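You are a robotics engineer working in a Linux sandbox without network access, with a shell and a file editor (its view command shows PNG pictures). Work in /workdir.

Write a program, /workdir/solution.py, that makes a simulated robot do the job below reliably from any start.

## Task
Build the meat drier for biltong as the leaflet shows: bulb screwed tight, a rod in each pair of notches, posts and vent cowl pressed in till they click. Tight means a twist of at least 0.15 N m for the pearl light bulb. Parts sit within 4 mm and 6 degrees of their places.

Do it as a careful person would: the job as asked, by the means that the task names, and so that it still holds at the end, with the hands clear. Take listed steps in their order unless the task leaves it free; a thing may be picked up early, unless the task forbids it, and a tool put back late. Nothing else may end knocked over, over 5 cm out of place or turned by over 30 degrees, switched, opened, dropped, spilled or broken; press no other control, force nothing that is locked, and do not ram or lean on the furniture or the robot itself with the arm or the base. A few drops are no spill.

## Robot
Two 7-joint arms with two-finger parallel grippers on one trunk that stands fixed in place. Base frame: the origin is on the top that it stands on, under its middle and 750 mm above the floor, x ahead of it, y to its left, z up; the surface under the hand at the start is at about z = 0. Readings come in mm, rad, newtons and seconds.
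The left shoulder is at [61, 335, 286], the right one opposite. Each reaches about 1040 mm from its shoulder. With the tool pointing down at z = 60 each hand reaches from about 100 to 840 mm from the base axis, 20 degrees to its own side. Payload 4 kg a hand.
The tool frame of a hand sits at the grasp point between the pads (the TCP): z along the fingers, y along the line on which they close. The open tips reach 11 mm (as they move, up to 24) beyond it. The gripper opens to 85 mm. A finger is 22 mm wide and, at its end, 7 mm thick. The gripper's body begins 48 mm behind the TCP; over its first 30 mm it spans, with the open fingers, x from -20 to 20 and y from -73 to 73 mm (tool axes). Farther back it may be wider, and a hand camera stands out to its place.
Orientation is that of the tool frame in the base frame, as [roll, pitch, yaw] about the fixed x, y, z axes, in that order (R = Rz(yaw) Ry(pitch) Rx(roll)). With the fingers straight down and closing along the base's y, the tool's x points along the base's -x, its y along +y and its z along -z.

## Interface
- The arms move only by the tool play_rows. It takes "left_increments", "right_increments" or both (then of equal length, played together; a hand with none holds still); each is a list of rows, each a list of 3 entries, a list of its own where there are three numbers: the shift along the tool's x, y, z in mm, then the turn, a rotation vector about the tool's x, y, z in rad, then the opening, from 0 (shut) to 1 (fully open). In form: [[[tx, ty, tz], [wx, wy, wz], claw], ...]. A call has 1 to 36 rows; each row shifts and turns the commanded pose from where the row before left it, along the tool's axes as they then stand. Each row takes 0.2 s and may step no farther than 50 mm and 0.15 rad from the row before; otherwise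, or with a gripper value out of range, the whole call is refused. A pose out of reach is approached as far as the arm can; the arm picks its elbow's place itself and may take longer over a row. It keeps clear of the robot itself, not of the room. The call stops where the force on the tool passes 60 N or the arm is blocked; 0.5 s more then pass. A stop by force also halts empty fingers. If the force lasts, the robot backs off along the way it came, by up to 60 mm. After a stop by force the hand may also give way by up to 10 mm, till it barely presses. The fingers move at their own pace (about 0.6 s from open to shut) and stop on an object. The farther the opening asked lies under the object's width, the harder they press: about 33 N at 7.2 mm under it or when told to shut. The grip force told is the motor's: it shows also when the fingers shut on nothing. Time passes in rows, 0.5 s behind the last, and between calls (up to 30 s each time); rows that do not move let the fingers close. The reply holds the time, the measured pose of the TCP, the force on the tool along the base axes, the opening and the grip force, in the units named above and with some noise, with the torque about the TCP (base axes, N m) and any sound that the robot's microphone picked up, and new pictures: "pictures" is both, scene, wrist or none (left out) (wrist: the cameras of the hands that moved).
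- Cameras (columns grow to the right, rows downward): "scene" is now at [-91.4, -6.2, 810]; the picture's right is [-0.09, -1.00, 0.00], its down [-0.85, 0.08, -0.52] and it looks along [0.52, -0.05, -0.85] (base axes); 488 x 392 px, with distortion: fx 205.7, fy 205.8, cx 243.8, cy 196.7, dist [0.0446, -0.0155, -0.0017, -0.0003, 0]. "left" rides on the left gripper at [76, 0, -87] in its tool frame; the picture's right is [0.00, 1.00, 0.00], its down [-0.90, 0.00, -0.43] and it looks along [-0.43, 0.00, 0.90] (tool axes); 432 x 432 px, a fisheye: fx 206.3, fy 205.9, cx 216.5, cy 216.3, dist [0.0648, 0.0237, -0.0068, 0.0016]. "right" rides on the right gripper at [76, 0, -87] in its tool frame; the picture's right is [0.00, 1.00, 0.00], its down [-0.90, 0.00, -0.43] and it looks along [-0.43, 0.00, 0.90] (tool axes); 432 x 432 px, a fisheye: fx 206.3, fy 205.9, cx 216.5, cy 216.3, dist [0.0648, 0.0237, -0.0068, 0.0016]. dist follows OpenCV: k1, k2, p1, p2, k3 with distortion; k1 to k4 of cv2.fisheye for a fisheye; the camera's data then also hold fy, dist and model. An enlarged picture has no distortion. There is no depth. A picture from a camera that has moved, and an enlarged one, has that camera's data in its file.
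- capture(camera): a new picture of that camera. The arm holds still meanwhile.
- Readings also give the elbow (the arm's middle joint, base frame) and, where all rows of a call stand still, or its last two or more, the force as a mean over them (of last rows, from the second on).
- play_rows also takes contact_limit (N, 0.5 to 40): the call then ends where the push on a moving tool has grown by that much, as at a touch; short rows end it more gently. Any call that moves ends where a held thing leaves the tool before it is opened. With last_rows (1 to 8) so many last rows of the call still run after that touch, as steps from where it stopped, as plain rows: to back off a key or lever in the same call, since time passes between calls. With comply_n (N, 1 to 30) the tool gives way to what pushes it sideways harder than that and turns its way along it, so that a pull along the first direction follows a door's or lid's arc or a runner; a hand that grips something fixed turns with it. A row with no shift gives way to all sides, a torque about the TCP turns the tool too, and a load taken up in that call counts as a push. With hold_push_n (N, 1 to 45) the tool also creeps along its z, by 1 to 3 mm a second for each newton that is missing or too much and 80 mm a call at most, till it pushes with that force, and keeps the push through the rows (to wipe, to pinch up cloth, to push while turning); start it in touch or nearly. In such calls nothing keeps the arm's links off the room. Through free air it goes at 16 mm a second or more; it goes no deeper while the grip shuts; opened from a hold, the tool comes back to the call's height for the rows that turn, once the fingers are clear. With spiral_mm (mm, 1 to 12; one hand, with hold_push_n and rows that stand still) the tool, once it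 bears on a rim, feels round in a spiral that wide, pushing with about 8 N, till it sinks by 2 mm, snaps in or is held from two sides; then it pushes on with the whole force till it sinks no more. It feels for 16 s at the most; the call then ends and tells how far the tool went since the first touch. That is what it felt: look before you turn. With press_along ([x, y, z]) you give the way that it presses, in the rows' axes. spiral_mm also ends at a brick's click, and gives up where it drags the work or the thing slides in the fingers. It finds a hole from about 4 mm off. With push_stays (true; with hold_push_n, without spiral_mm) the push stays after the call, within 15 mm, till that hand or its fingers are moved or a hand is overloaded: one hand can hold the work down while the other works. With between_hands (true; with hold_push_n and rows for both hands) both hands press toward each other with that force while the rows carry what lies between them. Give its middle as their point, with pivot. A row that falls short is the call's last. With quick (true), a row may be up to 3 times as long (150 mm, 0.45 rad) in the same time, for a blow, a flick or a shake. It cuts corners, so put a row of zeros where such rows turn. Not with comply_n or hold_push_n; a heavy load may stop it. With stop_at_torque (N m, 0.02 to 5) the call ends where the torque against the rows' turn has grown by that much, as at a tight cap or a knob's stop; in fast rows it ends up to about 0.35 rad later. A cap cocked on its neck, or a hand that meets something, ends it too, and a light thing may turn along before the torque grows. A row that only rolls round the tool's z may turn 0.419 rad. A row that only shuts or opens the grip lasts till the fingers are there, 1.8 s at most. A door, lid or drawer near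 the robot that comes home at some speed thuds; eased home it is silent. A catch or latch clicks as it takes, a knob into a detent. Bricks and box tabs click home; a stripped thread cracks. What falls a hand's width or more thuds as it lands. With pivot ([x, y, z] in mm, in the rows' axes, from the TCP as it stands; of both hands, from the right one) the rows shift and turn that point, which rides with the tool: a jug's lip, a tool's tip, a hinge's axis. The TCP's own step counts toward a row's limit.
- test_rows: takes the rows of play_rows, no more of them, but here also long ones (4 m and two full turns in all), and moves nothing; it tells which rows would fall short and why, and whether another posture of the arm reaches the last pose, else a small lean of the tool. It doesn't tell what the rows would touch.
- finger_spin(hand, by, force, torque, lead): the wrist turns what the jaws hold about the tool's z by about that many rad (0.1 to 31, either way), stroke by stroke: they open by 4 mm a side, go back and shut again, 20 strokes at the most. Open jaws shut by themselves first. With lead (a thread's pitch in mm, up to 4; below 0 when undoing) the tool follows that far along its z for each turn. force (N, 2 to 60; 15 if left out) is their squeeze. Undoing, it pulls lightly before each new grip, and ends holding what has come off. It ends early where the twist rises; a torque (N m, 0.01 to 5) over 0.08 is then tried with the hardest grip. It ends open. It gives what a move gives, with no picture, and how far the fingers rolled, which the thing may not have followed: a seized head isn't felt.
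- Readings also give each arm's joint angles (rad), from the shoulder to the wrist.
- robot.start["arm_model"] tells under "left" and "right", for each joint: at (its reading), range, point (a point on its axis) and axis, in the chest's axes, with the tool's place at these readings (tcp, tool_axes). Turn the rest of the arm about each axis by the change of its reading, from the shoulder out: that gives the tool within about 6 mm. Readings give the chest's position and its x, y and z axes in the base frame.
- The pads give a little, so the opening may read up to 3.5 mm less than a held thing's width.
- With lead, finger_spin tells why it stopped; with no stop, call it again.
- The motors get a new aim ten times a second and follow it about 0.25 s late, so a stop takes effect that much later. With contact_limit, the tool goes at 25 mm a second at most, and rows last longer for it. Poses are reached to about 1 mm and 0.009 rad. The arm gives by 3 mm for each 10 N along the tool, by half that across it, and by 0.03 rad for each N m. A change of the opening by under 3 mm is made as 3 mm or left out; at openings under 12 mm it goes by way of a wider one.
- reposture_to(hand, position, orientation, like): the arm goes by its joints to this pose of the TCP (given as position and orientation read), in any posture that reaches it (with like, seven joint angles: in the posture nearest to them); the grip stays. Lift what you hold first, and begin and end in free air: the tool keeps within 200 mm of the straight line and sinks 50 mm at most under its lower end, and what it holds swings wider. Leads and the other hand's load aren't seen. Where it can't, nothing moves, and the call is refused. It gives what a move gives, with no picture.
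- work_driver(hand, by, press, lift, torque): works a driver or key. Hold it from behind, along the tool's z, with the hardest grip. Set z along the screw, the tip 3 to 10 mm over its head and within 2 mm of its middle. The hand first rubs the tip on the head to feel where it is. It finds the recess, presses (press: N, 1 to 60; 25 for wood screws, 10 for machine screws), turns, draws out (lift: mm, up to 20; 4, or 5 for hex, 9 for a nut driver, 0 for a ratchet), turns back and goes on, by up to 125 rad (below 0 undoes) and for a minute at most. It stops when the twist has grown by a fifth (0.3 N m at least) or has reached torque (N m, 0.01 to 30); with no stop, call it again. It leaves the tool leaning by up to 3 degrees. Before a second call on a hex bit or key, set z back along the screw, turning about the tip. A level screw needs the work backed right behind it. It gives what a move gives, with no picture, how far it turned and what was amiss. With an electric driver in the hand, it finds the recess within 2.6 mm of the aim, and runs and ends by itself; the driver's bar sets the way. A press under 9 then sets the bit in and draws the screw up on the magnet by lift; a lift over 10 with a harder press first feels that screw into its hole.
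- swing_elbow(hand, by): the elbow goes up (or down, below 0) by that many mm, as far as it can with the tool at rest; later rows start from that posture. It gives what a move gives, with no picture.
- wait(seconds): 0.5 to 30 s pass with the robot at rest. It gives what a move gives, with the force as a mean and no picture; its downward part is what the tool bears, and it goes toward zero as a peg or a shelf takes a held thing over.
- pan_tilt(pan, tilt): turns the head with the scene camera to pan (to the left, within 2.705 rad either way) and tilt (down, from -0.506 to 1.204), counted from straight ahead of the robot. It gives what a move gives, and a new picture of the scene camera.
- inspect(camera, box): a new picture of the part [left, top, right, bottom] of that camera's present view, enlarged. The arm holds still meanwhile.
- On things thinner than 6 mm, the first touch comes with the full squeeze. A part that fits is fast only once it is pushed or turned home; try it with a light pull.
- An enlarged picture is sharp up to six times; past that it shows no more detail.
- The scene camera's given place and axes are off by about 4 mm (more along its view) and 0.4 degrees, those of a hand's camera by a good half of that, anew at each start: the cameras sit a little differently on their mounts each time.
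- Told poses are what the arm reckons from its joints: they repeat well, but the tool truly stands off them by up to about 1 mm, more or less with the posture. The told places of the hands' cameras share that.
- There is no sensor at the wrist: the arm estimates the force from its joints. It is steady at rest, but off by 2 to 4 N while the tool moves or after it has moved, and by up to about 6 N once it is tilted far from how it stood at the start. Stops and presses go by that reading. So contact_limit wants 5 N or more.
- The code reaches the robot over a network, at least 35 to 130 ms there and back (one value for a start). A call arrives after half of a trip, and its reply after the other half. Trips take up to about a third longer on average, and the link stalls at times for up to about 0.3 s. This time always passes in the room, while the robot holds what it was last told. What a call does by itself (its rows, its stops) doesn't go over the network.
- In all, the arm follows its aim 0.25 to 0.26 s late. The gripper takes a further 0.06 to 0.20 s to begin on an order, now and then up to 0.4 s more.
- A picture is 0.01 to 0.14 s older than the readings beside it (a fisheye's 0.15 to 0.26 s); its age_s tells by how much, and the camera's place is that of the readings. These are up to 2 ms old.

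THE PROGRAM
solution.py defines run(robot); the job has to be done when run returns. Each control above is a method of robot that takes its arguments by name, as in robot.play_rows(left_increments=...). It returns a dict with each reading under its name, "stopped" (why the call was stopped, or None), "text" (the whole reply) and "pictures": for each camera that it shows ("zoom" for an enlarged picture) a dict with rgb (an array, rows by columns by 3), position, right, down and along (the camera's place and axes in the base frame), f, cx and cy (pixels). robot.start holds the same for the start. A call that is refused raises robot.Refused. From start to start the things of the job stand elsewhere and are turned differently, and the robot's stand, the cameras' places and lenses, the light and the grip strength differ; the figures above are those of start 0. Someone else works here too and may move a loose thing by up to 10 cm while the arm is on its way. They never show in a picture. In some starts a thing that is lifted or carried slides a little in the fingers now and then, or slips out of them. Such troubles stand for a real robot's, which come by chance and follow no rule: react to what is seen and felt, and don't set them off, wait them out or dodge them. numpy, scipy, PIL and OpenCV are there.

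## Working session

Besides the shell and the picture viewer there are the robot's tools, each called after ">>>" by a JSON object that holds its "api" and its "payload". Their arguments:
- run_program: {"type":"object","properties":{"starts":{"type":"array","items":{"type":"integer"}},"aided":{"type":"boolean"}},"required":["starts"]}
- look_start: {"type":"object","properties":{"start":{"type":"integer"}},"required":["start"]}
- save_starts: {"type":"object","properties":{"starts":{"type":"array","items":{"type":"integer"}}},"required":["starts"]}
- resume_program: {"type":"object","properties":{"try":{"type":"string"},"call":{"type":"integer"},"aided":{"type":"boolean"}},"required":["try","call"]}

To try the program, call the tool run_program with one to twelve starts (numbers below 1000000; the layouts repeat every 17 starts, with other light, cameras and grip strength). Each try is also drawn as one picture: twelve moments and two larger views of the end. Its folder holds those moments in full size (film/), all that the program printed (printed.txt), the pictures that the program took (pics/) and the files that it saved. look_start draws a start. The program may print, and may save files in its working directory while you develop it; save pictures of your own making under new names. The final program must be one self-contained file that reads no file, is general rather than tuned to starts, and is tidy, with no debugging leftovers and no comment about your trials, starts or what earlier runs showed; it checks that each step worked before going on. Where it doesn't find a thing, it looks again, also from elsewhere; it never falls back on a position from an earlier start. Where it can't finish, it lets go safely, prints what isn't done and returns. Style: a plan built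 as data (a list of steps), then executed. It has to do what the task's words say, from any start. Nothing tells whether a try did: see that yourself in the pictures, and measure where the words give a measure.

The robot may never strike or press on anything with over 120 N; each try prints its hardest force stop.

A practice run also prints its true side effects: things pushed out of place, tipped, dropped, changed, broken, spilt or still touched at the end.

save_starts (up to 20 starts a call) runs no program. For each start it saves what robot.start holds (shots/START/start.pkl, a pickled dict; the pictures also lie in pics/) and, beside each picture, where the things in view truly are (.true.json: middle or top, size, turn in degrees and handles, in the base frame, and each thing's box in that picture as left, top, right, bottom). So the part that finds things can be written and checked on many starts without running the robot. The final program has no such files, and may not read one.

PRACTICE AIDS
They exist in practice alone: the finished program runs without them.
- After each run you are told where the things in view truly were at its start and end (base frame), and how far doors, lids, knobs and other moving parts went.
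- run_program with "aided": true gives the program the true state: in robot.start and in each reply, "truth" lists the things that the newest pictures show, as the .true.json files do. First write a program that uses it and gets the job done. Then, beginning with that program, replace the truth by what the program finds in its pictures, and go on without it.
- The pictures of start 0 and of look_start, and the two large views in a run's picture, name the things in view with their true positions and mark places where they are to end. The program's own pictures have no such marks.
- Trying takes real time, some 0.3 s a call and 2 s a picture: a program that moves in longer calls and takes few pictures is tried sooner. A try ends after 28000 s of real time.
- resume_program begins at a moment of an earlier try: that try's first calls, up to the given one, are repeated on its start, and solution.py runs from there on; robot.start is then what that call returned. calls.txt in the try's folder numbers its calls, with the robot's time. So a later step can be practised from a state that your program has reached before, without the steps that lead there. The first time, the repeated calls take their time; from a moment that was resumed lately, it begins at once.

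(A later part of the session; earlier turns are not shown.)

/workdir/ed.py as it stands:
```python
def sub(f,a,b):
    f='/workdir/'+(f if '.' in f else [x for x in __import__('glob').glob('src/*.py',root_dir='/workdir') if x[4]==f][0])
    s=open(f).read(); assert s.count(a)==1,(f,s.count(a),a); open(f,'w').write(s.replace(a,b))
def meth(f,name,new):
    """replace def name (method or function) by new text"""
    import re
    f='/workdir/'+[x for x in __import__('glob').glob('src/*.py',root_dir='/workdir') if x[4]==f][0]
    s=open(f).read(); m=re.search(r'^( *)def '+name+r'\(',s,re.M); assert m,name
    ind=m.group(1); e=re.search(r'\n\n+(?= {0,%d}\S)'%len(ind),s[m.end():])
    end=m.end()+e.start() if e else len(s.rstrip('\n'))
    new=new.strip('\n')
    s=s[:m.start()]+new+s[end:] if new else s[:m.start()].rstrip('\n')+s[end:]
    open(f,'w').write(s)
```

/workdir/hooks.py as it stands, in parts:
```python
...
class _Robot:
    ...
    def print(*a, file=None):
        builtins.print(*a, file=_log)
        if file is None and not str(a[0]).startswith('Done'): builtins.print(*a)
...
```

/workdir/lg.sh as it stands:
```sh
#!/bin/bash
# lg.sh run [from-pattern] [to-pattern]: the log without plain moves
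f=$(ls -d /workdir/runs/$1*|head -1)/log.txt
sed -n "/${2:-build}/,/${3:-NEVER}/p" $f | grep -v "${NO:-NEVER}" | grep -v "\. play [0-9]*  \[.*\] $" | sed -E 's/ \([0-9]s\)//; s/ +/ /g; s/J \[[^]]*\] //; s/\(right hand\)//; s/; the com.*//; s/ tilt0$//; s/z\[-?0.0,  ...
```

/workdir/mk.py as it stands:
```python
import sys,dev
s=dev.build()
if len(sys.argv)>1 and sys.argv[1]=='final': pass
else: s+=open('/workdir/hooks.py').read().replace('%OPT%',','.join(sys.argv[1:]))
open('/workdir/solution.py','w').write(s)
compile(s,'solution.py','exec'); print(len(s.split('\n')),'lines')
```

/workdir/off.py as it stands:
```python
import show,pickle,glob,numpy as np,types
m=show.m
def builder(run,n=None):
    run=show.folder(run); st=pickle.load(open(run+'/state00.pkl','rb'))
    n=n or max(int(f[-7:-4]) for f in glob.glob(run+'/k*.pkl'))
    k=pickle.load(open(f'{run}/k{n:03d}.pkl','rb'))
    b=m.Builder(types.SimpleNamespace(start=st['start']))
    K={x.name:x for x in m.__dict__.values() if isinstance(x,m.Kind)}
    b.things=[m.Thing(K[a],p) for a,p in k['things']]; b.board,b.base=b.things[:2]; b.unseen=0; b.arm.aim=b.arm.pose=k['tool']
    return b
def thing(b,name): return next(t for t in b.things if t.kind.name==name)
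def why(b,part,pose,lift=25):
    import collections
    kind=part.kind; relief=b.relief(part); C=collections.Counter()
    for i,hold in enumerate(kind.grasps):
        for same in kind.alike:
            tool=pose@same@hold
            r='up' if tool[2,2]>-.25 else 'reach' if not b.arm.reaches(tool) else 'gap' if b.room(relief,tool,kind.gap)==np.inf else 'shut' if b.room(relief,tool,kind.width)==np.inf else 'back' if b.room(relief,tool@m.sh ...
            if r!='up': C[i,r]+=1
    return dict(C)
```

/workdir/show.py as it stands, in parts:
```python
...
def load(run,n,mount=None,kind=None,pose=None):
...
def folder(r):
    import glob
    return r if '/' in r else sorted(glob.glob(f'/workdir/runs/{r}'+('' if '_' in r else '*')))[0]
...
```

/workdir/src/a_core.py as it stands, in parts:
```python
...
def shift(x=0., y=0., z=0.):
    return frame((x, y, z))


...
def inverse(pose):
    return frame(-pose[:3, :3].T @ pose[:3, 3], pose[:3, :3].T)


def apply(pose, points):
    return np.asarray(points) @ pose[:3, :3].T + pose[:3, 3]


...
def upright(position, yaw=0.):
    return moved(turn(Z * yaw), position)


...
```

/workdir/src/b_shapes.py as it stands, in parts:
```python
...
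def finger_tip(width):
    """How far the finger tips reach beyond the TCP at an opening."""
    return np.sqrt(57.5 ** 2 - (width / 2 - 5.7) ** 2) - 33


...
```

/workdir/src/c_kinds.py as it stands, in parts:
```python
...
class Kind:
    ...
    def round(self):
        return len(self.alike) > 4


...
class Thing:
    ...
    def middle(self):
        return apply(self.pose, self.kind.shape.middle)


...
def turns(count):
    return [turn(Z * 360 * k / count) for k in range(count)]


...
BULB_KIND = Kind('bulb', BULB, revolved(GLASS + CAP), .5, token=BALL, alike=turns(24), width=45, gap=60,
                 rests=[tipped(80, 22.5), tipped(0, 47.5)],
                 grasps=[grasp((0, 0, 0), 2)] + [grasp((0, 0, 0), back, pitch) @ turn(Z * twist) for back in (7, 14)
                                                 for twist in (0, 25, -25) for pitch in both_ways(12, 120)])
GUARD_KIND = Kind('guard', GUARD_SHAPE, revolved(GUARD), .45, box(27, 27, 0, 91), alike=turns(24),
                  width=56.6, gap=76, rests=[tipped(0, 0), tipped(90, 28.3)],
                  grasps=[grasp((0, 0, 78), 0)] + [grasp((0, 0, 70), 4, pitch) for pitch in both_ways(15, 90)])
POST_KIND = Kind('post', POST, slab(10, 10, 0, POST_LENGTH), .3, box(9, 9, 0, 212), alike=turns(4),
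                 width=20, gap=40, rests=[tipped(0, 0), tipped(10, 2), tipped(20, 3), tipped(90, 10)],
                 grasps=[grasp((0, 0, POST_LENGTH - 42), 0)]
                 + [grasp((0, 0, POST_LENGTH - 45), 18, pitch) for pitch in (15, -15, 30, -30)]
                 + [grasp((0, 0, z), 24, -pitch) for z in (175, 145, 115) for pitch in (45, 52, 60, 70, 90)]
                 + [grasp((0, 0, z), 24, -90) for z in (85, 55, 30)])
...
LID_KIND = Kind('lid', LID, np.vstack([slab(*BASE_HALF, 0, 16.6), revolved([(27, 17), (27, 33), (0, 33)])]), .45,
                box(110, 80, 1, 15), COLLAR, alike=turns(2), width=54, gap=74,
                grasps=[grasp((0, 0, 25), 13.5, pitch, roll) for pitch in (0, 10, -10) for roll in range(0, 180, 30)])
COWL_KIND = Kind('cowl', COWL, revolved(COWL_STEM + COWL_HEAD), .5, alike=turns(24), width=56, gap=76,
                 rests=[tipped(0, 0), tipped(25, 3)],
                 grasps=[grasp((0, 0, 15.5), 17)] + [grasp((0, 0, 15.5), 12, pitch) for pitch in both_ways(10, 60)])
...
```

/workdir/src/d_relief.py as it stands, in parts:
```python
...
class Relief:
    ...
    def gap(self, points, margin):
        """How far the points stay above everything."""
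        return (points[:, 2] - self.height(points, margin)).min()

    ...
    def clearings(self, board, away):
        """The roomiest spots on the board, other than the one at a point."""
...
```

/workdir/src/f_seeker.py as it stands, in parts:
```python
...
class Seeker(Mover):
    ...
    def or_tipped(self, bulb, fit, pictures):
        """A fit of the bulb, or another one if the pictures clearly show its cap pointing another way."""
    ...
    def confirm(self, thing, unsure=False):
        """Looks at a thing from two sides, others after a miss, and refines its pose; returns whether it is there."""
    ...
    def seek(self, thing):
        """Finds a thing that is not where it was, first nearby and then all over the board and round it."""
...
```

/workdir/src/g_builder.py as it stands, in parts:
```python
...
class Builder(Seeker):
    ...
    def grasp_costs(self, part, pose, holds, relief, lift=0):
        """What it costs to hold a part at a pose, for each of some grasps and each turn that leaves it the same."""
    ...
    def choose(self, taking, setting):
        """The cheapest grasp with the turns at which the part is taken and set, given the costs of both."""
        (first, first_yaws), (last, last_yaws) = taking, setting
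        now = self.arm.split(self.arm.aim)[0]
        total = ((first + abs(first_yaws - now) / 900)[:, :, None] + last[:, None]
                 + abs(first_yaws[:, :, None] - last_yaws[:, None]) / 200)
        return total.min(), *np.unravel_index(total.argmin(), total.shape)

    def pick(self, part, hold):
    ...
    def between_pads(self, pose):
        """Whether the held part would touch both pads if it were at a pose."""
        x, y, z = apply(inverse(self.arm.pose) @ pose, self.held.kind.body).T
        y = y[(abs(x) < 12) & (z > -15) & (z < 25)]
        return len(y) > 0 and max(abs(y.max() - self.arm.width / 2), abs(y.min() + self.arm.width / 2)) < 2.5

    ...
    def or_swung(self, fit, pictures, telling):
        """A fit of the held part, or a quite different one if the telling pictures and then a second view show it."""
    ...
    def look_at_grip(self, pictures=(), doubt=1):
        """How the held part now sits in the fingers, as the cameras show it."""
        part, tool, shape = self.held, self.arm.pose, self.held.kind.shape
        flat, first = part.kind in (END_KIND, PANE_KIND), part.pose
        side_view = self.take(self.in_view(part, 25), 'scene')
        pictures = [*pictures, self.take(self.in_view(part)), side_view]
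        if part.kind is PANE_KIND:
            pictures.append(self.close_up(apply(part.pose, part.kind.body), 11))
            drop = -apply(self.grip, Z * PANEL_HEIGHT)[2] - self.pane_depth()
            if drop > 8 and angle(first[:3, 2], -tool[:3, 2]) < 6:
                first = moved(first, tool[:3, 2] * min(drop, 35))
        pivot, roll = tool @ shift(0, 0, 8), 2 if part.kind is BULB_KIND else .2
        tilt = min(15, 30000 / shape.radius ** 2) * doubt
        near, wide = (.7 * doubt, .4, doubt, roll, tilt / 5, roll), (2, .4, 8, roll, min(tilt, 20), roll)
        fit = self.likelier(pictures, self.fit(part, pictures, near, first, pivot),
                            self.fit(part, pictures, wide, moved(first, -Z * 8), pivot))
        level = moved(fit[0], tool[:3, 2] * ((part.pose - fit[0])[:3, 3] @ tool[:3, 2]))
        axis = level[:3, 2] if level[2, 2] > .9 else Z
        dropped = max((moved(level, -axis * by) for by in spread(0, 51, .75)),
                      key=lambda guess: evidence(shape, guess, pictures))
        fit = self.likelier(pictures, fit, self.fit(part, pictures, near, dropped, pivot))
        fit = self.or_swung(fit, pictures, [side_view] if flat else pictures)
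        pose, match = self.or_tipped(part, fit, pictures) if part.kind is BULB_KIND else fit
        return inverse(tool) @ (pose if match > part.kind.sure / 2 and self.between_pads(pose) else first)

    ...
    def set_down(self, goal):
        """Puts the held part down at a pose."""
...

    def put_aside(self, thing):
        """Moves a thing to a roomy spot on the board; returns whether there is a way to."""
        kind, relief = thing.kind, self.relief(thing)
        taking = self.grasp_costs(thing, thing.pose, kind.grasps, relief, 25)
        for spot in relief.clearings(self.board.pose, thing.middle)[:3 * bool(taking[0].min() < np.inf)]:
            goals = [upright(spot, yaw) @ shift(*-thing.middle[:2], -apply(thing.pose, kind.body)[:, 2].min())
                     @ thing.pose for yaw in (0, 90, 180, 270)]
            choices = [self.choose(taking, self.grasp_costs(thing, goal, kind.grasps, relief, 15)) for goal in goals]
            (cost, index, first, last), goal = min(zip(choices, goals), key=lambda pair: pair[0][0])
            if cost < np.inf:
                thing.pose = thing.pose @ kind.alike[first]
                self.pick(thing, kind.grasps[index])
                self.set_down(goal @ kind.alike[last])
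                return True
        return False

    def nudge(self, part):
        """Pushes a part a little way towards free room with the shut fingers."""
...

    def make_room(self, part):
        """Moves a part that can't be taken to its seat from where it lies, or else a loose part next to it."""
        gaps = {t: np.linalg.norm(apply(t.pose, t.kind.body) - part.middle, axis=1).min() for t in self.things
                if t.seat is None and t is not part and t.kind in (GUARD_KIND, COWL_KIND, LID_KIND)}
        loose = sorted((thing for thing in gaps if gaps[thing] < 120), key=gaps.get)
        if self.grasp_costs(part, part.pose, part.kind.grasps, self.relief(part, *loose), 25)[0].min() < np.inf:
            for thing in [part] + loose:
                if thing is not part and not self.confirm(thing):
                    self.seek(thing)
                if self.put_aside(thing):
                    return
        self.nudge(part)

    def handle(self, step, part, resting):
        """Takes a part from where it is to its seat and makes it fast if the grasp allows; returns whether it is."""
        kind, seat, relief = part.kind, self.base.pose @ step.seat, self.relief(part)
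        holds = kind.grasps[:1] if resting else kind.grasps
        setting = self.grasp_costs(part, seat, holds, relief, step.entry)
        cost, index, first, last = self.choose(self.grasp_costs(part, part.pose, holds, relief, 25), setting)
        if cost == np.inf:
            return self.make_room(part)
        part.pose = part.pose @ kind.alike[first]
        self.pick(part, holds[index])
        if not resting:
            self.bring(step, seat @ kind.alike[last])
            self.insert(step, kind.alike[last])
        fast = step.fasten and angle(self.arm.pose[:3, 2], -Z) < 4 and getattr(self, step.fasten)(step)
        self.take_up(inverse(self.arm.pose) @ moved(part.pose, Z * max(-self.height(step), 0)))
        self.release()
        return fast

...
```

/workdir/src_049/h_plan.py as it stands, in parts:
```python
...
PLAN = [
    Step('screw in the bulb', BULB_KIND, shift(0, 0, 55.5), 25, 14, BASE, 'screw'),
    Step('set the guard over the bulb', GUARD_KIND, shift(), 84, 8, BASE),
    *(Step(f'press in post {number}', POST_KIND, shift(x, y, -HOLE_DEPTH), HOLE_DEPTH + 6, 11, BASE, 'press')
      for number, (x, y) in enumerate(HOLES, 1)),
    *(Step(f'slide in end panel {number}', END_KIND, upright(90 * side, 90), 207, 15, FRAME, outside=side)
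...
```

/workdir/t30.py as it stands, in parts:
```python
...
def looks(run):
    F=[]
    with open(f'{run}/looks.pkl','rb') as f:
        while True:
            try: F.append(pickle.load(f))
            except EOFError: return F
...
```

```bash
cd /workdir; grep -n "^ 14[5-9] \|^ 15[0-2] " runs/053_start124/log.txt | cut -c1-200; grep -n "def finger_tip" -A25 src/b_shapes.py
```

```text
376: 145  279.7    . play 6 {'contact_limit': 10} [-12.9  65.  125.1] w44.1 F [-2, -1, -2] J [-0.1, 1.2, -0.1, 1.2, -0.7, 1.8, -1.0] 
377: 145  279.7   > insert 
378: 147  279.7     < fit #265 BASE q0.50 [-1.1 66.1 39.5] z[0.0, 0.0, 1.0] h0.1 ERR[-1.6  0.5 13.5] tilt0 (0s)
379: 149  279.7      < fit #266 BULB q0.36 [ -0.8  67.  119.2] z[0.0, 0.0, 1.0] h2.6 ERR[-0.6  0.6  0.7] tilt1 (0s)
380: 149  279.7      < fit #267 BULB q0.25 [ -3.9  64.8 114.4] z[0.05, -0.02, 1.0] h0.5 ERR[-4.2 -1.2 -4.1] tilt1 (0s)
381: 149  279.7      < fit #268 BULB q0.36 [ -1.   67.1 119.2] z[-0.0, 0.01, 1.0] h2.9 ERR[-0.7  0.7  0.7] tilt1 (0s)
382: 149  279.7      < fit #269 BULB q0.35 [ -0.8  66.9 119.2] z[0.01, -0.0, 1.0] h0.4 ERR[-0.7  0.6  0.7] tilt1 (0s)
383: 149  279.7      < fit #270 BULB q0.39 [ -1.2  67.1 119. ] z[0.3, -0.02, 0.95] h8.3 ERR[-4.6  1.1  1.1] tilt1 (0s)
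384: 149  279.7      < fit #271 BULB q0.38 [ -1.8  66.9 118.9] z[0.21, -0.02, 0.98] h5.6 ERR[-4.1  0.8  0.7] tilt1 (0s)
385: 149  279.7      < fit #272 BULB q0.34 [ -2.2  66.8 118.8] z[0.14, -0.01, 0.99] h3.6 ERR[-3.7  0.6  0.5] tilt1 (0s)
386: 149  279.7      < fit #273 BULB q0.30 [ -4.1  67.  118. ] z[-0.2, 0.04, 0.98] h-5.1 ERR[-1.3  0.1 -0.2] tilt1 (0s)
387: 149  279.7      < fit #274 BULB q0.38 [ -1.1  67.1 119. ] z[0.32, -0.05, 0.95] h2.1 ERR[-4.9  1.3  1.2] tilt1 (0s)
388: 149  279.7     < look_at_grip check_grip SLID grip [ 2.7  1.  13.1] [ 16.4  89.7 -18.9] ERR[-4.9  1.3  1.2] tilt1 (4s)
389: 150  286.1     . play 4 {'contact_limit': 20} [-15.8  61.  128.3] w44.1 F [0, -2, -3] J [-0.2, 1.4, -0.2, 1.1, -0.7, 1.9, -1.0] stopped in row 4 (right hand): TOUCH; the commanded pose now lies o
391: 150  286.1   > recover 
392: 152  286.1     < fit #275 BULB q0.51 [ -2.8  62.4 125.9] z[-0.29, 0.09, 0.95] h-7.3 ERR[-1.  -0.1  0. ] tilt18 (0s)
393: 152  286.1     < fit #276 BULB q0.43 [ -4.1  61.4 125.1] z[-0.36, 0.06, 0.93] h-6.8 ERR[-1.5 -0.8 -0.5] tilt18 (0s)
394: 152  286.1     < fit #277 BULB q0.51 [ -3.   62.5 125.8] z[-0.3, 0.09, 0.95] h-7.9 ERR[-1.1 -0.1 -0.1] tilt18 (0s)
395: 152  286.1     < fit #278 BULB q0.48 [ -3.   62.2 125.8] z[-0.3, 0.07, 0.95] h-0.5 ERR[-1.1 -0.  -0.1] tilt18 (0s)
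396: 152  286.1     < fit #279 BULB q0.38 [ -4.9  62.2 124.3] z[-0.46, 0.1, 0.88] h-4.5 ERR[-1.  -0.4 -0.8] tilt18 (0s)
397: 152  286.1     < fit #280 BULB q0.36 [ -3.2  62.5 125.5] z[-0.68, 0.17, 0.72] h-12.6 ERR[ 3.4 -1.   2.6] tilt18 (0s)
398: 152  286.1     < fit #281 BULB q0.36 [ -3.2  62.3 125.6] z[-0.07, 0.04, 1.0] h4.9 ERR[-4.2  0.4 -0.9] tilt18 (0s)
399: 152  286.1     < fit #282 BULB q0.34 [ -3.7  62.6 125.1] z[-0.76, 0.21, 0.62] h-17.7 ERR[ 3.9 -1.4  3.3] tilt18 (0s)
400: 152  286.1     < fit #283 BULB q0.52 [ -3.   62.5 125.8] z[-0.3, 0.09, 0.95] h-194.1 ERR[-1.1 -0.1 -0. ] tilt18 (0s)
401: 152  286.1    < look_at_grip check_grip SLID grip [ 2.6  0.8 12.9] [ 21.1  69.  -16.7] ERR[-1.  -0.1  0. ] tilt18 (2s)
112:def finger_tip(width):
113-    """How far the finger tips reach beyond the TCP at an opening."""
114-    return np.sqrt(57.5 ** 2 - (width / 2 - 5.7) ** 2) - 33
115-
116-
117-@cache
118-def hand_points(width):
119-    boxes = hand_boxes(width) + [(shift(40, 0, -125), np.array([40, 20, 12]))]
120-    return np.vstack([apply(pose, block(-half, half, 7 if half[1] < 7 else 16)) for pose, half in boxes]
121-                     + [circle(48, z, 16) for z in range(-140, -340, -25)])
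122-
123-
124-# The board's and the base's frames lie in the middle of their top faces, the bulb's in the middle of its
125-# globe, the rod's in its middle, and those of all other parts in the middle of their undersides.
126-BOARD_HALF, BOARD_THICK = (440, 170), 12
127-STANDS = [(x, -125) for x in (230, 286, 342, 398)]
128-END_RACKS, PANE_RACKS = [(225, 60), (280, 60)], [(340, 60), (400, 60)]
129-CRADLES = [(0, y) for y in (-61, -103, -145)]
130-BLOCKS = ([(x, y, 16, 16, 24) for x, y in STANDS] + [(x + a, y, 4, 9, 18) for x, y in CRADLES for a in (-73, 73)]
131-          + [(x + a, y + side * b, 3, 12, 15) for racks, b in ((END_RACKS, 35.5), (PANE_RACKS, 56))
132-             for x, y in racks for a in (-5, 5) for side in (-1, 1)])
133-BASE_HALF, BASE_THICK, BASE_LEVEL = (112, 82), 28, 40
134-HOLES = [(x, y) for x in (-90, 90) for y in (-60, 60)]
135-HOLE_DEPTH, POST_LENGTH, PANEL_HEIGHT, NOTCH_DEPTH = 18, 218, 198, 24
136-LID_LEVEL = 191.5
137-NOTCHES = (-30, 0, 30)
```

```bash
cd /workdir; python3 show.py 053_start124 266 274
```

```text
(no output)
```

View /workdir/v/a.png

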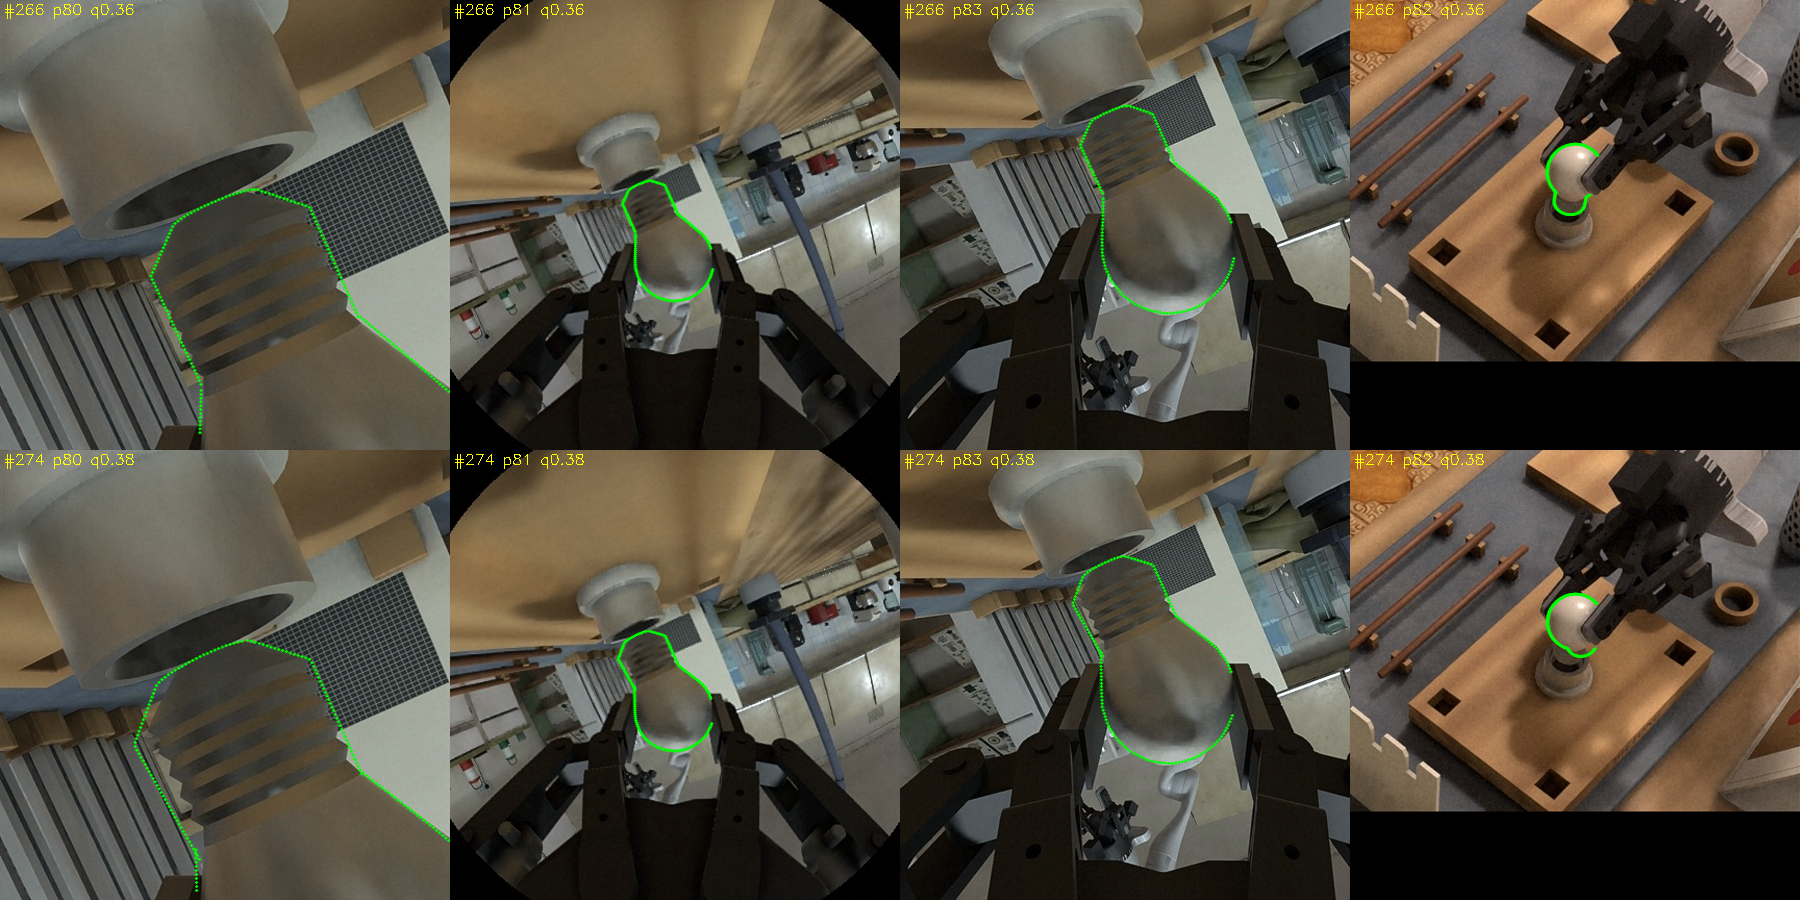

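```bash
cd /workdir; grep -l "13.*" runs/051*/log.txt >/dev/null; for r in 051_start120 051_start122 051_start121 051_start119; do NO="xxx" ./lg.sh $r "= 13 " "= 14 " | grep -B14 -m1 "check_grip.*ERR\[.*-[89]\.[0-9]*\]" | cut -c1-170; done; echo ----; NO="xxx" ./lg.sh 053_start131 "= 13 " "= 14 " | grep -B16 -m1 "SLID" | cut -c1-170
```

```text
954 > pick 
957 < fit #899 LID q0.47 [-207.1 -119.7 12.4] z[0.01, -0.05, 1.0] h-11.1 ERR[-3. 2.6 -8.1] tilt10
958 . play 2 {'cl': 20} [-206.8 -123.8 70.1] w74.8 F [0, 0, 1] 
960 . play 4 {'cl': 10} [-207.2 -121.9 52.6] w75.1 F [-2, 2, 7] 
961 > bring 
962 . play 5 {'cl': 10} [-207. -120.9 83.1] w54.1 F [0, 1, -4] 
964 < fit #900 LID q0.28 [-205.6 -119. 36.7] z[0.01, -0.05, 1.0] h-11.1 ERR[-1.6 0.6 -8.8] tilt4
964 < fit #901 LID q0.48 [-203.9 -120.1 45.6] z[-0.06, -0.04, 1.0] h-11.6 ERR[-0.9 -0.4 0. ] tilt4
964 < fit #902 LID q0.30 [-205.5 -119.2 36.4] z[0.01, -0.05, 1.0] h-11.3 ERR[-1.3 0.3 -9.1] tilt4
964 < fit #903 LID q0.50 [-203.8 -119.7 45.7] z[-0.06, -0.04, 1.0] h-11.5 ERR[-0.9 -0. 0.2] tilt4
964 < fit #904 LID q0.22 [-196.3 -121.3 47.6] z[-0.25, 0.0, 0.97] h-11.7 ERR[ 3.4 -1. 1.5] tilt4
964 < fit #905 LID q0.15 [-223.2 -113.4 -10. ] z[0.45, -0.13, 0.88] h-9.5 ERR[-11.8 4.7 -57.5] tilt4
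964 < fit #906 LID q0.17 [-217.5 -114.5 1. ] z[0.39, -0.12, 0.91] h-9.9 ERR[ -7.1 3.8 -46. ] tilt4
964 < fit #907 LID q0.19 [-209.9 -117.3 17.2] z[0.21, -0.09, 0.97] h-10.4 ERR[ -2.4 1.5 -28.7] tilt4
964 < look_at_grip check_grip grip [-1.8 -0.2 46.4] [0.1 0. 0.2] ERR[-1.6 0.6 -8.8] tilt4
----
728 < fit #975 LID q0.09 [-277.8 -39.4 -6.3] z[0.51, -0.12, 0.85] h-14.5 ERR[ 5.2 -1.6 -34.2]
728 < look_at_grip check_grip grip [ 0. 0. 39.2] [-0. 0. 0.] ERR[-0.9 -0. 0.4]
729 . play 12 {'cl': 10} [-241.6 -107.7 83.1] w54.0 F [2, 0, -2] 
731 < fit #976 LID q0.64 [-241.2 -107.6 44.1] up h-14.4 ERR[-0.5 0.1 0.6]
731 < fit #977 LID q0.65 [-241.2 -107.6 44.1] up h-14.4 ERR[-0.5 0.1 0.6]
731 < fit #978 LID q0.65 [-241.2 -107.6 44.1] up h-14.5 ERR[-0.6 0.1 0.6]
731 < fit #979 LID q0.65 [-241.2 -107.6 44.1] up h-14.4 ERR[-0.5 0.1 0.6]
731 < fit #980 LID q0.33 [-242.9 -107.5 32.9] z[0.15, -0.03, 0.99] h-14.3 ERR[ 0.2 -0.3 -10.8]
731 < fit #981 LID q0.28 [-248.7 -106.4 16.9] z[0.26, -0.06, 0.96] h-14.4 ERR[ -3.8 0.3 -27.2]
731 < fit #982 LID q0.26 [-249.2 -106.1 17.8] z[0.32, -0.07, 0.94] h-14.4 ERR[ -3.2 0.3 -26.6]
731 < fit #983 LID q0.25 [-247. -106.5 50.5] z[-0.22, 0.06, 0.97] h-14.1 ERR[-9.8 2.1 6.6]
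734 < fit #984 LID q0.61 [-241.2 -107.6 44.3] z[-0.0, 0.01, 1.0] h-14.3 ERR[-0.5 0.1 0.8]
734 < fit #985 LID q0.24 [-244.7 -106.7 27.3] z[0.17, -0.03, 0.99] h-14.3 ERR[ -1.3 0.4 -16.5]
734 < fit #986 LID q0.23 [-248.7 -106.2 17. ] z[0.26, -0.06, 0.96] h-14.4 ERR[ -3.7 0.4 -27.1]
734 < fit #987 LID q0.21 [-250.6 -105.2 13.5] z[0.32, -0.07, 0.94] h-14.4 ERR[ -4.6 1.2 -30.9]
734 < fit #988 LID q0.12 [-244.6 -107.1 12.4] z[0.5, -0.12, 0.86] h-14.7 ERR[ 4.3 -1.4 -33.5]
734 < look_at_grip check_grip SLID grip [ 3.3 0.7 55.8] [-0. 9.8 0. ] ERR[ -0.7 0.8 -16.4]
```

```bash
cd /workdir; cp -r src src_053; cat > /tmp/e.py <<'EOF'
from ed import *
sub('g', "(z > -15) & (z < 25)]", "(z > -15) & (z < finger_tip(self.arm.width) - 3)]")
sub('g', """        fit = self.or_swung(fit, pictures, [side_view] if flat else pictures)
        pose, match = self.or_tipped(part, fit, pictures) if part.kind is BULB_KIND else fit
""", """        if flat or part.kind is POST_KIND or doubt > 2 or fit[1] < part.kind.sure:
            fit = self.or_swung(fit, pictures, [side_view] if flat else pictures)
        pose, match = self.or_tipped(part, fit, pictures) if part.kind is BULB_KIND and doubt > 1 else fit
""")
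meth('g', 'put_aside', '''    def way_aside(self, thing, onward=None):
        """The cheapest way to a roomy spot on the board, and on from there: its cost, the grasp, and both poses."""
        kind, relief, ways = thing.kind, self.relief(thing), [(np.inf, None, None, None)]
        taking = self.grasp_costs(thing, thing.pose, kind.grasps, relief, 25)
        lying = shift(*-thing.middle[:2], -apply(thing.pose, kind.body)[:, 2].min()) @ thing.pose
        spots = relief.clearings(self.board.pose, thing.middle) if taking[0].min() < np.inf else []
        for spot, attitude in itertools.product(spots, turns(6)):
            goal = shift(*spot) @ attitude @ lying
            if relief.gap(apply(goal, kind.body), 9) > -2:
                there = self.grasp_costs(thing, goal, kind.grasps, relief, 25)
                cost, index, first, last = self.choose(taking, there)
                cost += np.linalg.norm(spot - thing.middle) / 200 + (self.choose(there, onward)[0] if onward else 0)
                ways.append((cost, kind.grasps[index], thing.pose @ kind.alike[first], goal @ kind.alike[last]))
        return min(ways, key=lambda way: way[0])

    def put_aside(self, thing, hold, start, goal):
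        thing.pose = start
        self.pick(thing, hold)
        self.set_down(goal)
''')
meth('g', 'make_room', '''    def make_room(self, part, setting):
        """Moves a part that can't be taken to its seat from where it lies, or else a loose part next to it."""
        loose = [t for t in self.things if t.seat is None and t.kind in {GUARD_KIND, COWL_KIND, LID_KIND} - {part.kind}
                 and np.linalg.norm(apply(t.pose, t.kind.body) - part.middle, axis=1).min() < 120]

        def gain(*without):
            taking = self.grasp_costs(part, part.pose, part.kind.grasps, self.relief(part, *without), 25)
            return min(self.choose(taking, setting)[0], taking[0].min() + 15)

        costs = {part: self.way_aside(part, setting)[0]}
        for thing in loose:
            after = min(gain(thing), gain(*loose) + 10)
            costs[thing] = after + self.way_aside(thing)[0] if after < gain() else np.inf
        thing = min(costs, key=costs.get)
        if costs[thing] == np.inf:
            return self.nudge(part)
        if thing is not part and not self.confirm(thing):
            return self.seek(thing)
        cost, *way = self.way_aside(thing, setting if thing is part else None)
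        if cost < np.inf:
            self.put_aside(thing, *way)
''')
sub('g', "return self.make_room(part)", "return self.make_room(part, setting)")
EOF
python3 /tmp/e.py; cat > /tmp/t.py <<'EOF'
import off,time,numpy as np,sys,glob,re,pickle
m=off.m; np.set_printoptions(precision=1,suppress=True)
B=m.upright((484.7,-94.9,0),135)
for run in sys.argv[1:]:
    st=pickle.load(open(off.show.folder(run)+'/state00.pkl','rb'))
    b=off.builder(run); K={x.name:x for x in m.__dict__.values() if isinstance(x,m.Kind)}
    b.things=[m.Thing(K[a],p) for a,p,_ in st['things']]; b.board,b.base=b.things[:2]
    part=off.thing(b,'bulb'); step=m.PLAN[0]; rel=b.relief(part)
    setting=b.grasp_costs(part,b.base.pose@step.seat,part.kind.grasps,rel,step.entry)
    c=b.choose(b.grasp_costs(part,part.pose,part.kind.grasps,rel,25),setting)
    print(run,'direct',np.round(c,1),'bulb',m.apply(m.inverse(B),part.middle),(B[:3,:3].T@part.pose[:3,2]).round(2))
    if c[0]<9: continue
    t=time.time()
    b.confirm=lambda *a:True; b.nudge=lambda p:print('nudge')
    b.put_aside=lambda th,h,s,g:print('  aside',th.kind.name,m.apply(m.inverse(B),g[:3,3]),(B[:3,:3].T@g[:3,2]).round(2))
    wa=b.way_aside
    def w(th,o=None):
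        r=wa(th,o); print('  way',th.kind.name,round(r[0],1)); return r
    b.way_aside=w
    b.make_room(part,setting); print('  %.0fs'%(time.time()-t))
EOF
python3 /tmp/t.py 2>&1 | tail -3; cp /tmp/t.py aside_test.py; python3 aside_test.py 053_start124 053_start129 047_start112 053_start123 053_start125 053_start127 053_start128 053_start130 053_start131
```

```text
053_start124 direct [inf  0.  0.  0.] bulb [-242.7  122.7   31.4] [-0.6 -0.7  0.2]
  way bulb 9.8
  way lid 0.3
  way guard 0.4
  way guard 0.4
  aside guard [-352.4  101.2   12.1] [0. 0. 1.]
  10s
053_start129 direct [inf  0.  0.  0.] bulb [-451.4   99.8   21.6] [-0.7 -0.7  0.2]
  way bulb 5.3
  way bulb 5.3
  aside bulb [-375.7  114.    34.5] [ 0.9 -0.3  0.2]
  9s
047_start112 direct [inf  0.  0.  0.] bulb [-450.8  101.3   22.7] [-0.7 -0.7  0.2]
  way bulb 5.2
  way bulb 5.2
  aside bulb [-375.3  103.5   34.5] [ 0.9 -0.3  0.2]
  9s
053_start123 direct [ 5.5 71.  12.  23. ] bulb [-184.    62.6   25.1] [ 0. -1.  0.]
053_start125 direct [ 7.2 72.   1.   0. ] bulb [-172.9   80.    31.5] [0.7 0.7 0.2]
053_start127 direct [ 7.8 71.  11.  11. ] bulb [-195.3   84.3   31.7] [-1.   0.   0.2]
053_start128 direct [ 4.1 10.   0.   0. ] bulb [-184.7   51.6   31.1] [-0.6  0.8  0.2]
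053_start130 direct [ 4.5 68.   0.   0. ] bulb [-172.    89.3   30.4] [ 1.  -0.1  0.2]
053_start131 direct [ 4.6  9.  12.  10. ] bulb [ 40.5 223.3  18.2] [-0.7 -0.7  0.2]
```

```bash
cd /workdir; grep -n "> build" runs/053_start125/log.txt | tail -1;  grep -n "> build" runs/053_start124/log.txt; python3 mk.py "resume='/workdir/runs/053_start124/state00.pkl'" until=2
```

```text
1673: 743 1258.4  > build ==================== 13 set the lid on the posts real 1320s
79:  44  100.0  > build ==================== 0 screw in the bulb real 247s
2018 lines
```

>>> {"api": "resume_program", "payload": {"try": "053_start124", "call": 44, "aided": true}}

```text
start 124: the program ran to its end; ended at 374 s after 161 calls; force stops 0; side effects: none; picture: runs/054_start124/film.png
truly, at the start (base frame, mm): bulb guard middle [608.0, -405.0, 59.0], turned 45.0 degrees; end panel middle [285.0, 19.0, 111.0], turned 135.0 degrees; clear side pane middle [203.0, 101.0, 111.0], turned 135.0 degrees; end panel middle [246.0, 58.0, 111.0], turned 135.0 degrees; clear side pane middle [161.0, 143.0, 111.0], turned 135.0 degrees; hanging rod middle [527.0, -52.0, 28.0], turned 135.0 degrees; hanging rod middle [557.0, -22.0, 28.0], turned 135.0 degrees; hanging rod middle [587.0, 7.0, 28.0], turned 135.0 degrees; drier lid middle [732.0, -272.0, 29.0], turned 135.0 degrees; pearl light bulb middle [569.0, -352.0, 31.0], turned -94.0 degrees; corner post middle [410.0, 156.0, 121.0], turned 135.0 degrees; corner post middle [370.0, 195.0, 121.0], turned 135.0 degrees; corner post middle [331.0, 235.0, 121.0], turned 135.0 degrees; corner post middle [291.0, 274.0, 121.0], turned 135.0 degrees; vent cowl middle [740.0, -483.0, 22.0], turned -52.0 degrees; meat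 drier leaflet middle [436.0, -474.0, 133.0], turned 140.0 degrees
truly, at the end (base frame, mm): bulb guard middle [439.0, -141.0, 87.0], turned 45.0 degrees; end panel middle [285.0, 19.0, 111.0], turned 135.0 degrees; clear side pane middle [203.0, 101.0, 111.0], turned 135.0 degrees; end panel middle [246.0, 58.0, 111.0], turned 135.0 degrees; clear side pane middle [161.0, 143.0, 111.0], turned 135.0 degrees; hanging rod middle [527.0, -52.0, 28.0], turned 135.0 degrees; hanging rod middle [557.0, -22.0, 28.0], turned 135.0 degrees; hanging rod middle [587.0, 7.0, 28.0], turned 135.0 degrees; drier lid middle [732.0, -272.0, 29.0], turned 135.0 degrees; pearl light bulb middle [439.0, -141.0, 83.0], turned -18.0 degrees; corner post middle [410.0, 156.0, 121.0], turned 135.0 degrees; corner post middle [370.0, 195.0, 121.0], turned 135.0 degrees; corner post middle [331.0, 235.0, 121.0], turned 135.0 degrees; corner post middle [291.0, 274.0, 121.0], turned 135.0 degrees; vent cowl middle [740.0, -483.0, 22.0], turned -52.0 degrees; drier base middle [439.0, -141.0, 40.0], turned 135.0 degrees
real 221s cpu 36s calls 205 pics 78 mem 229
```

```bash
cd /workdir; ls -t *.py | head -30 | tr '\n' ' '; grep -l "looks.pkl" *.py; python3 rep.py 054; python3 mk.py "resume='/workdir/runs/053_start125/state13.pkl'"
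```

```text
solution.py aside_test.py rep.py hooks.py off.py t40.py t41.py t39.py t38.py e42.py t37.py t36.py show.py e41.py t35.py t34.py t33.py t32.py t31.py t30.py e40.py t28.py t27.py wrist.py t26.py lk.py t25.py t24.py t23.py t22.py hooks.py
lk.py
solution.py
t30.py
054_start124 done 2 0:aside,repick
2018 lines
```

>>> {"api": "resume_program", "payload": {"try": "053_start125", "call": 743, "aided": true}}

```text
start 125: the program ran to its end; ended at 1411 s after 97 calls; force stops 0; side effects: none; picture: runs/055_start125/film.png
truly, at the start (base frame, mm): bulb guard middle [608.0, -393.0, 59.0], turned -54.0 degrees; end panel middle [285.0, 19.0, 111.0], turned 135.0 degrees; clear side pane middle [203.0, 101.0, 111.0], turned 135.0 degrees; end panel middle [246.0, 58.0, 111.0], turned 135.0 degrees; clear side pane middle [161.0, 143.0, 111.0], turned 135.0 degrees; hanging rod middle [527.0, -52.0, 28.0], turned 135.0 degrees; hanging rod middle [557.0, -22.0, 28.0], turned 135.0 degrees; hanging rod middle [587.0, 7.0, 28.0], turned 135.0 degrees; drier lid middle [732.0, -272.0, 29.0], turned 135.0 degrees; pearl light bulb middle [552.0, -276.0, 31.0], turned -62.0 degrees; corner post middle [410.0, 156.0, 121.0], turned 135.0 degrees; corner post middle [370.0, 195.0, 121.0], turned 135.0 degrees; corner post middle [331.0, 235.0, 121.0], turned 135.0 degrees; corner post middle [291.0, 274.0, 121.0], turned 135.0 degrees; vent cowl middle [702.0, -463.0, 28.0], turned 49.0 degrees; drier base middle [438.0, -141.0, 40.0], turned 135.0 degrees
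truly, at the end (base frame, mm): bulb guard middle [439.0, -140.0, 87.0], turned -56.0 degrees; end panel middle [375.0, -76.0, 139.0], turned 135.0 degrees; clear side pane middle [395.0, -182.0, 139.0], turned -135.0 degrees; end panel middle [502.0, -204.0, 139.0], turned 135.0 degrees; clear side pane middle [480.0, -98.0, 139.0], turned -135.0 degrees; hanging rod middle [461.0, -118.0, 218.0], turned 135.0 degrees; hanging rod middle [439.0, -139.0, 218.0], turned 135.0 degrees; hanging rod middle [417.0, -162.0, 218.0], turned 135.0 degrees; drier lid middle [438.0, -141.0, 248.0], turned 134.0 degrees; pearl light bulb middle [438.0, -141.0, 83.0], turned -78.0 degrees; corner post middle [544.0, -163.0, 131.0], turned 134.0 degrees; corner post middle [459.0, -247.0, 131.0], turned 134.0 degrees; corner post middle [418.0, -34.0, 131.0], turned 135.0 degrees; corner post middle [332.0, -119.0, 131.0], turned 134.0 degrees; vent cowl middle [438.0, -141.0, 270.0], turned 48.0 degrees; meat drier leaflet middle [433.0, -447.0, 133.0], turned 135.0 degrees
real 730s cpu 14s calls 840 pics 47 mem 196
```

```bash
cd /workdir; python3 rep.py 055; cat > pads_test.py <<'EOF'
import off,pickle,glob,numpy as np,types,collections
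m=off.m; K={x.name:x for x in m.__dict__.values() if isinstance(x,m.Kind)}
C=collections.defaultdict(list)
for d in sorted(glob.glob('runs/0[45][0-9]_*')):
    if int(d[5:8])<45: continue
    try: f=open(d+'/looks.pkl','rb')
    except: continue
    while True:
        try: l=pickle.load(f)
        except EOFError: break
        k=K[l['kind']]
        if not l['truth']: continue
        c=m.apply(l['tool']@l['new'],(k.body.min(0)+k.body.max(0))/2)
        if min(np.linalg.norm(c-t['centre']) for t in l['truth'])>3: continue
        x,y,z=m.apply(l['new'],k.body).T; w=l['width']
        y=y[(abs(x)<12)&(z>-15)&(z<m.finger_tip(w)-3)]
        e=max(abs(y.max()-w/2),abs(y.min()+w/2)) if len(y) else 99
        C[k.name].append(e)
        if e>2.5: print(d,l['call'],k.name,round(e,1),l['new'][:3,3].round(1),w)
for k,v in C.items(): print(k,len(v),np.percentile(v,[50,90,99,100]).round(1))
EOF
python3 pads_test.py | tail -30
```

```text
055_start125 done 15 
pane 352 [0.4 0.9 1.3 1.5]
bulb 285 [0.9 1.6 2.  2.1]
guard 178 [0.5 0.8 1.  1.1]
post 371 [0.4 0.8 1.1 1.4]
end panel 276 [0.4 0.9 1.2 1.4]
rod 253 [0.5 0.8 1.3 1.6]
lid 86 [0.2 0.5 0.9 1.1]
cowl 126 [0.5 1.  1.2 1.3]
```

```bash
cd /workdir; python3 mk.py
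```

```text
2018 lines
```

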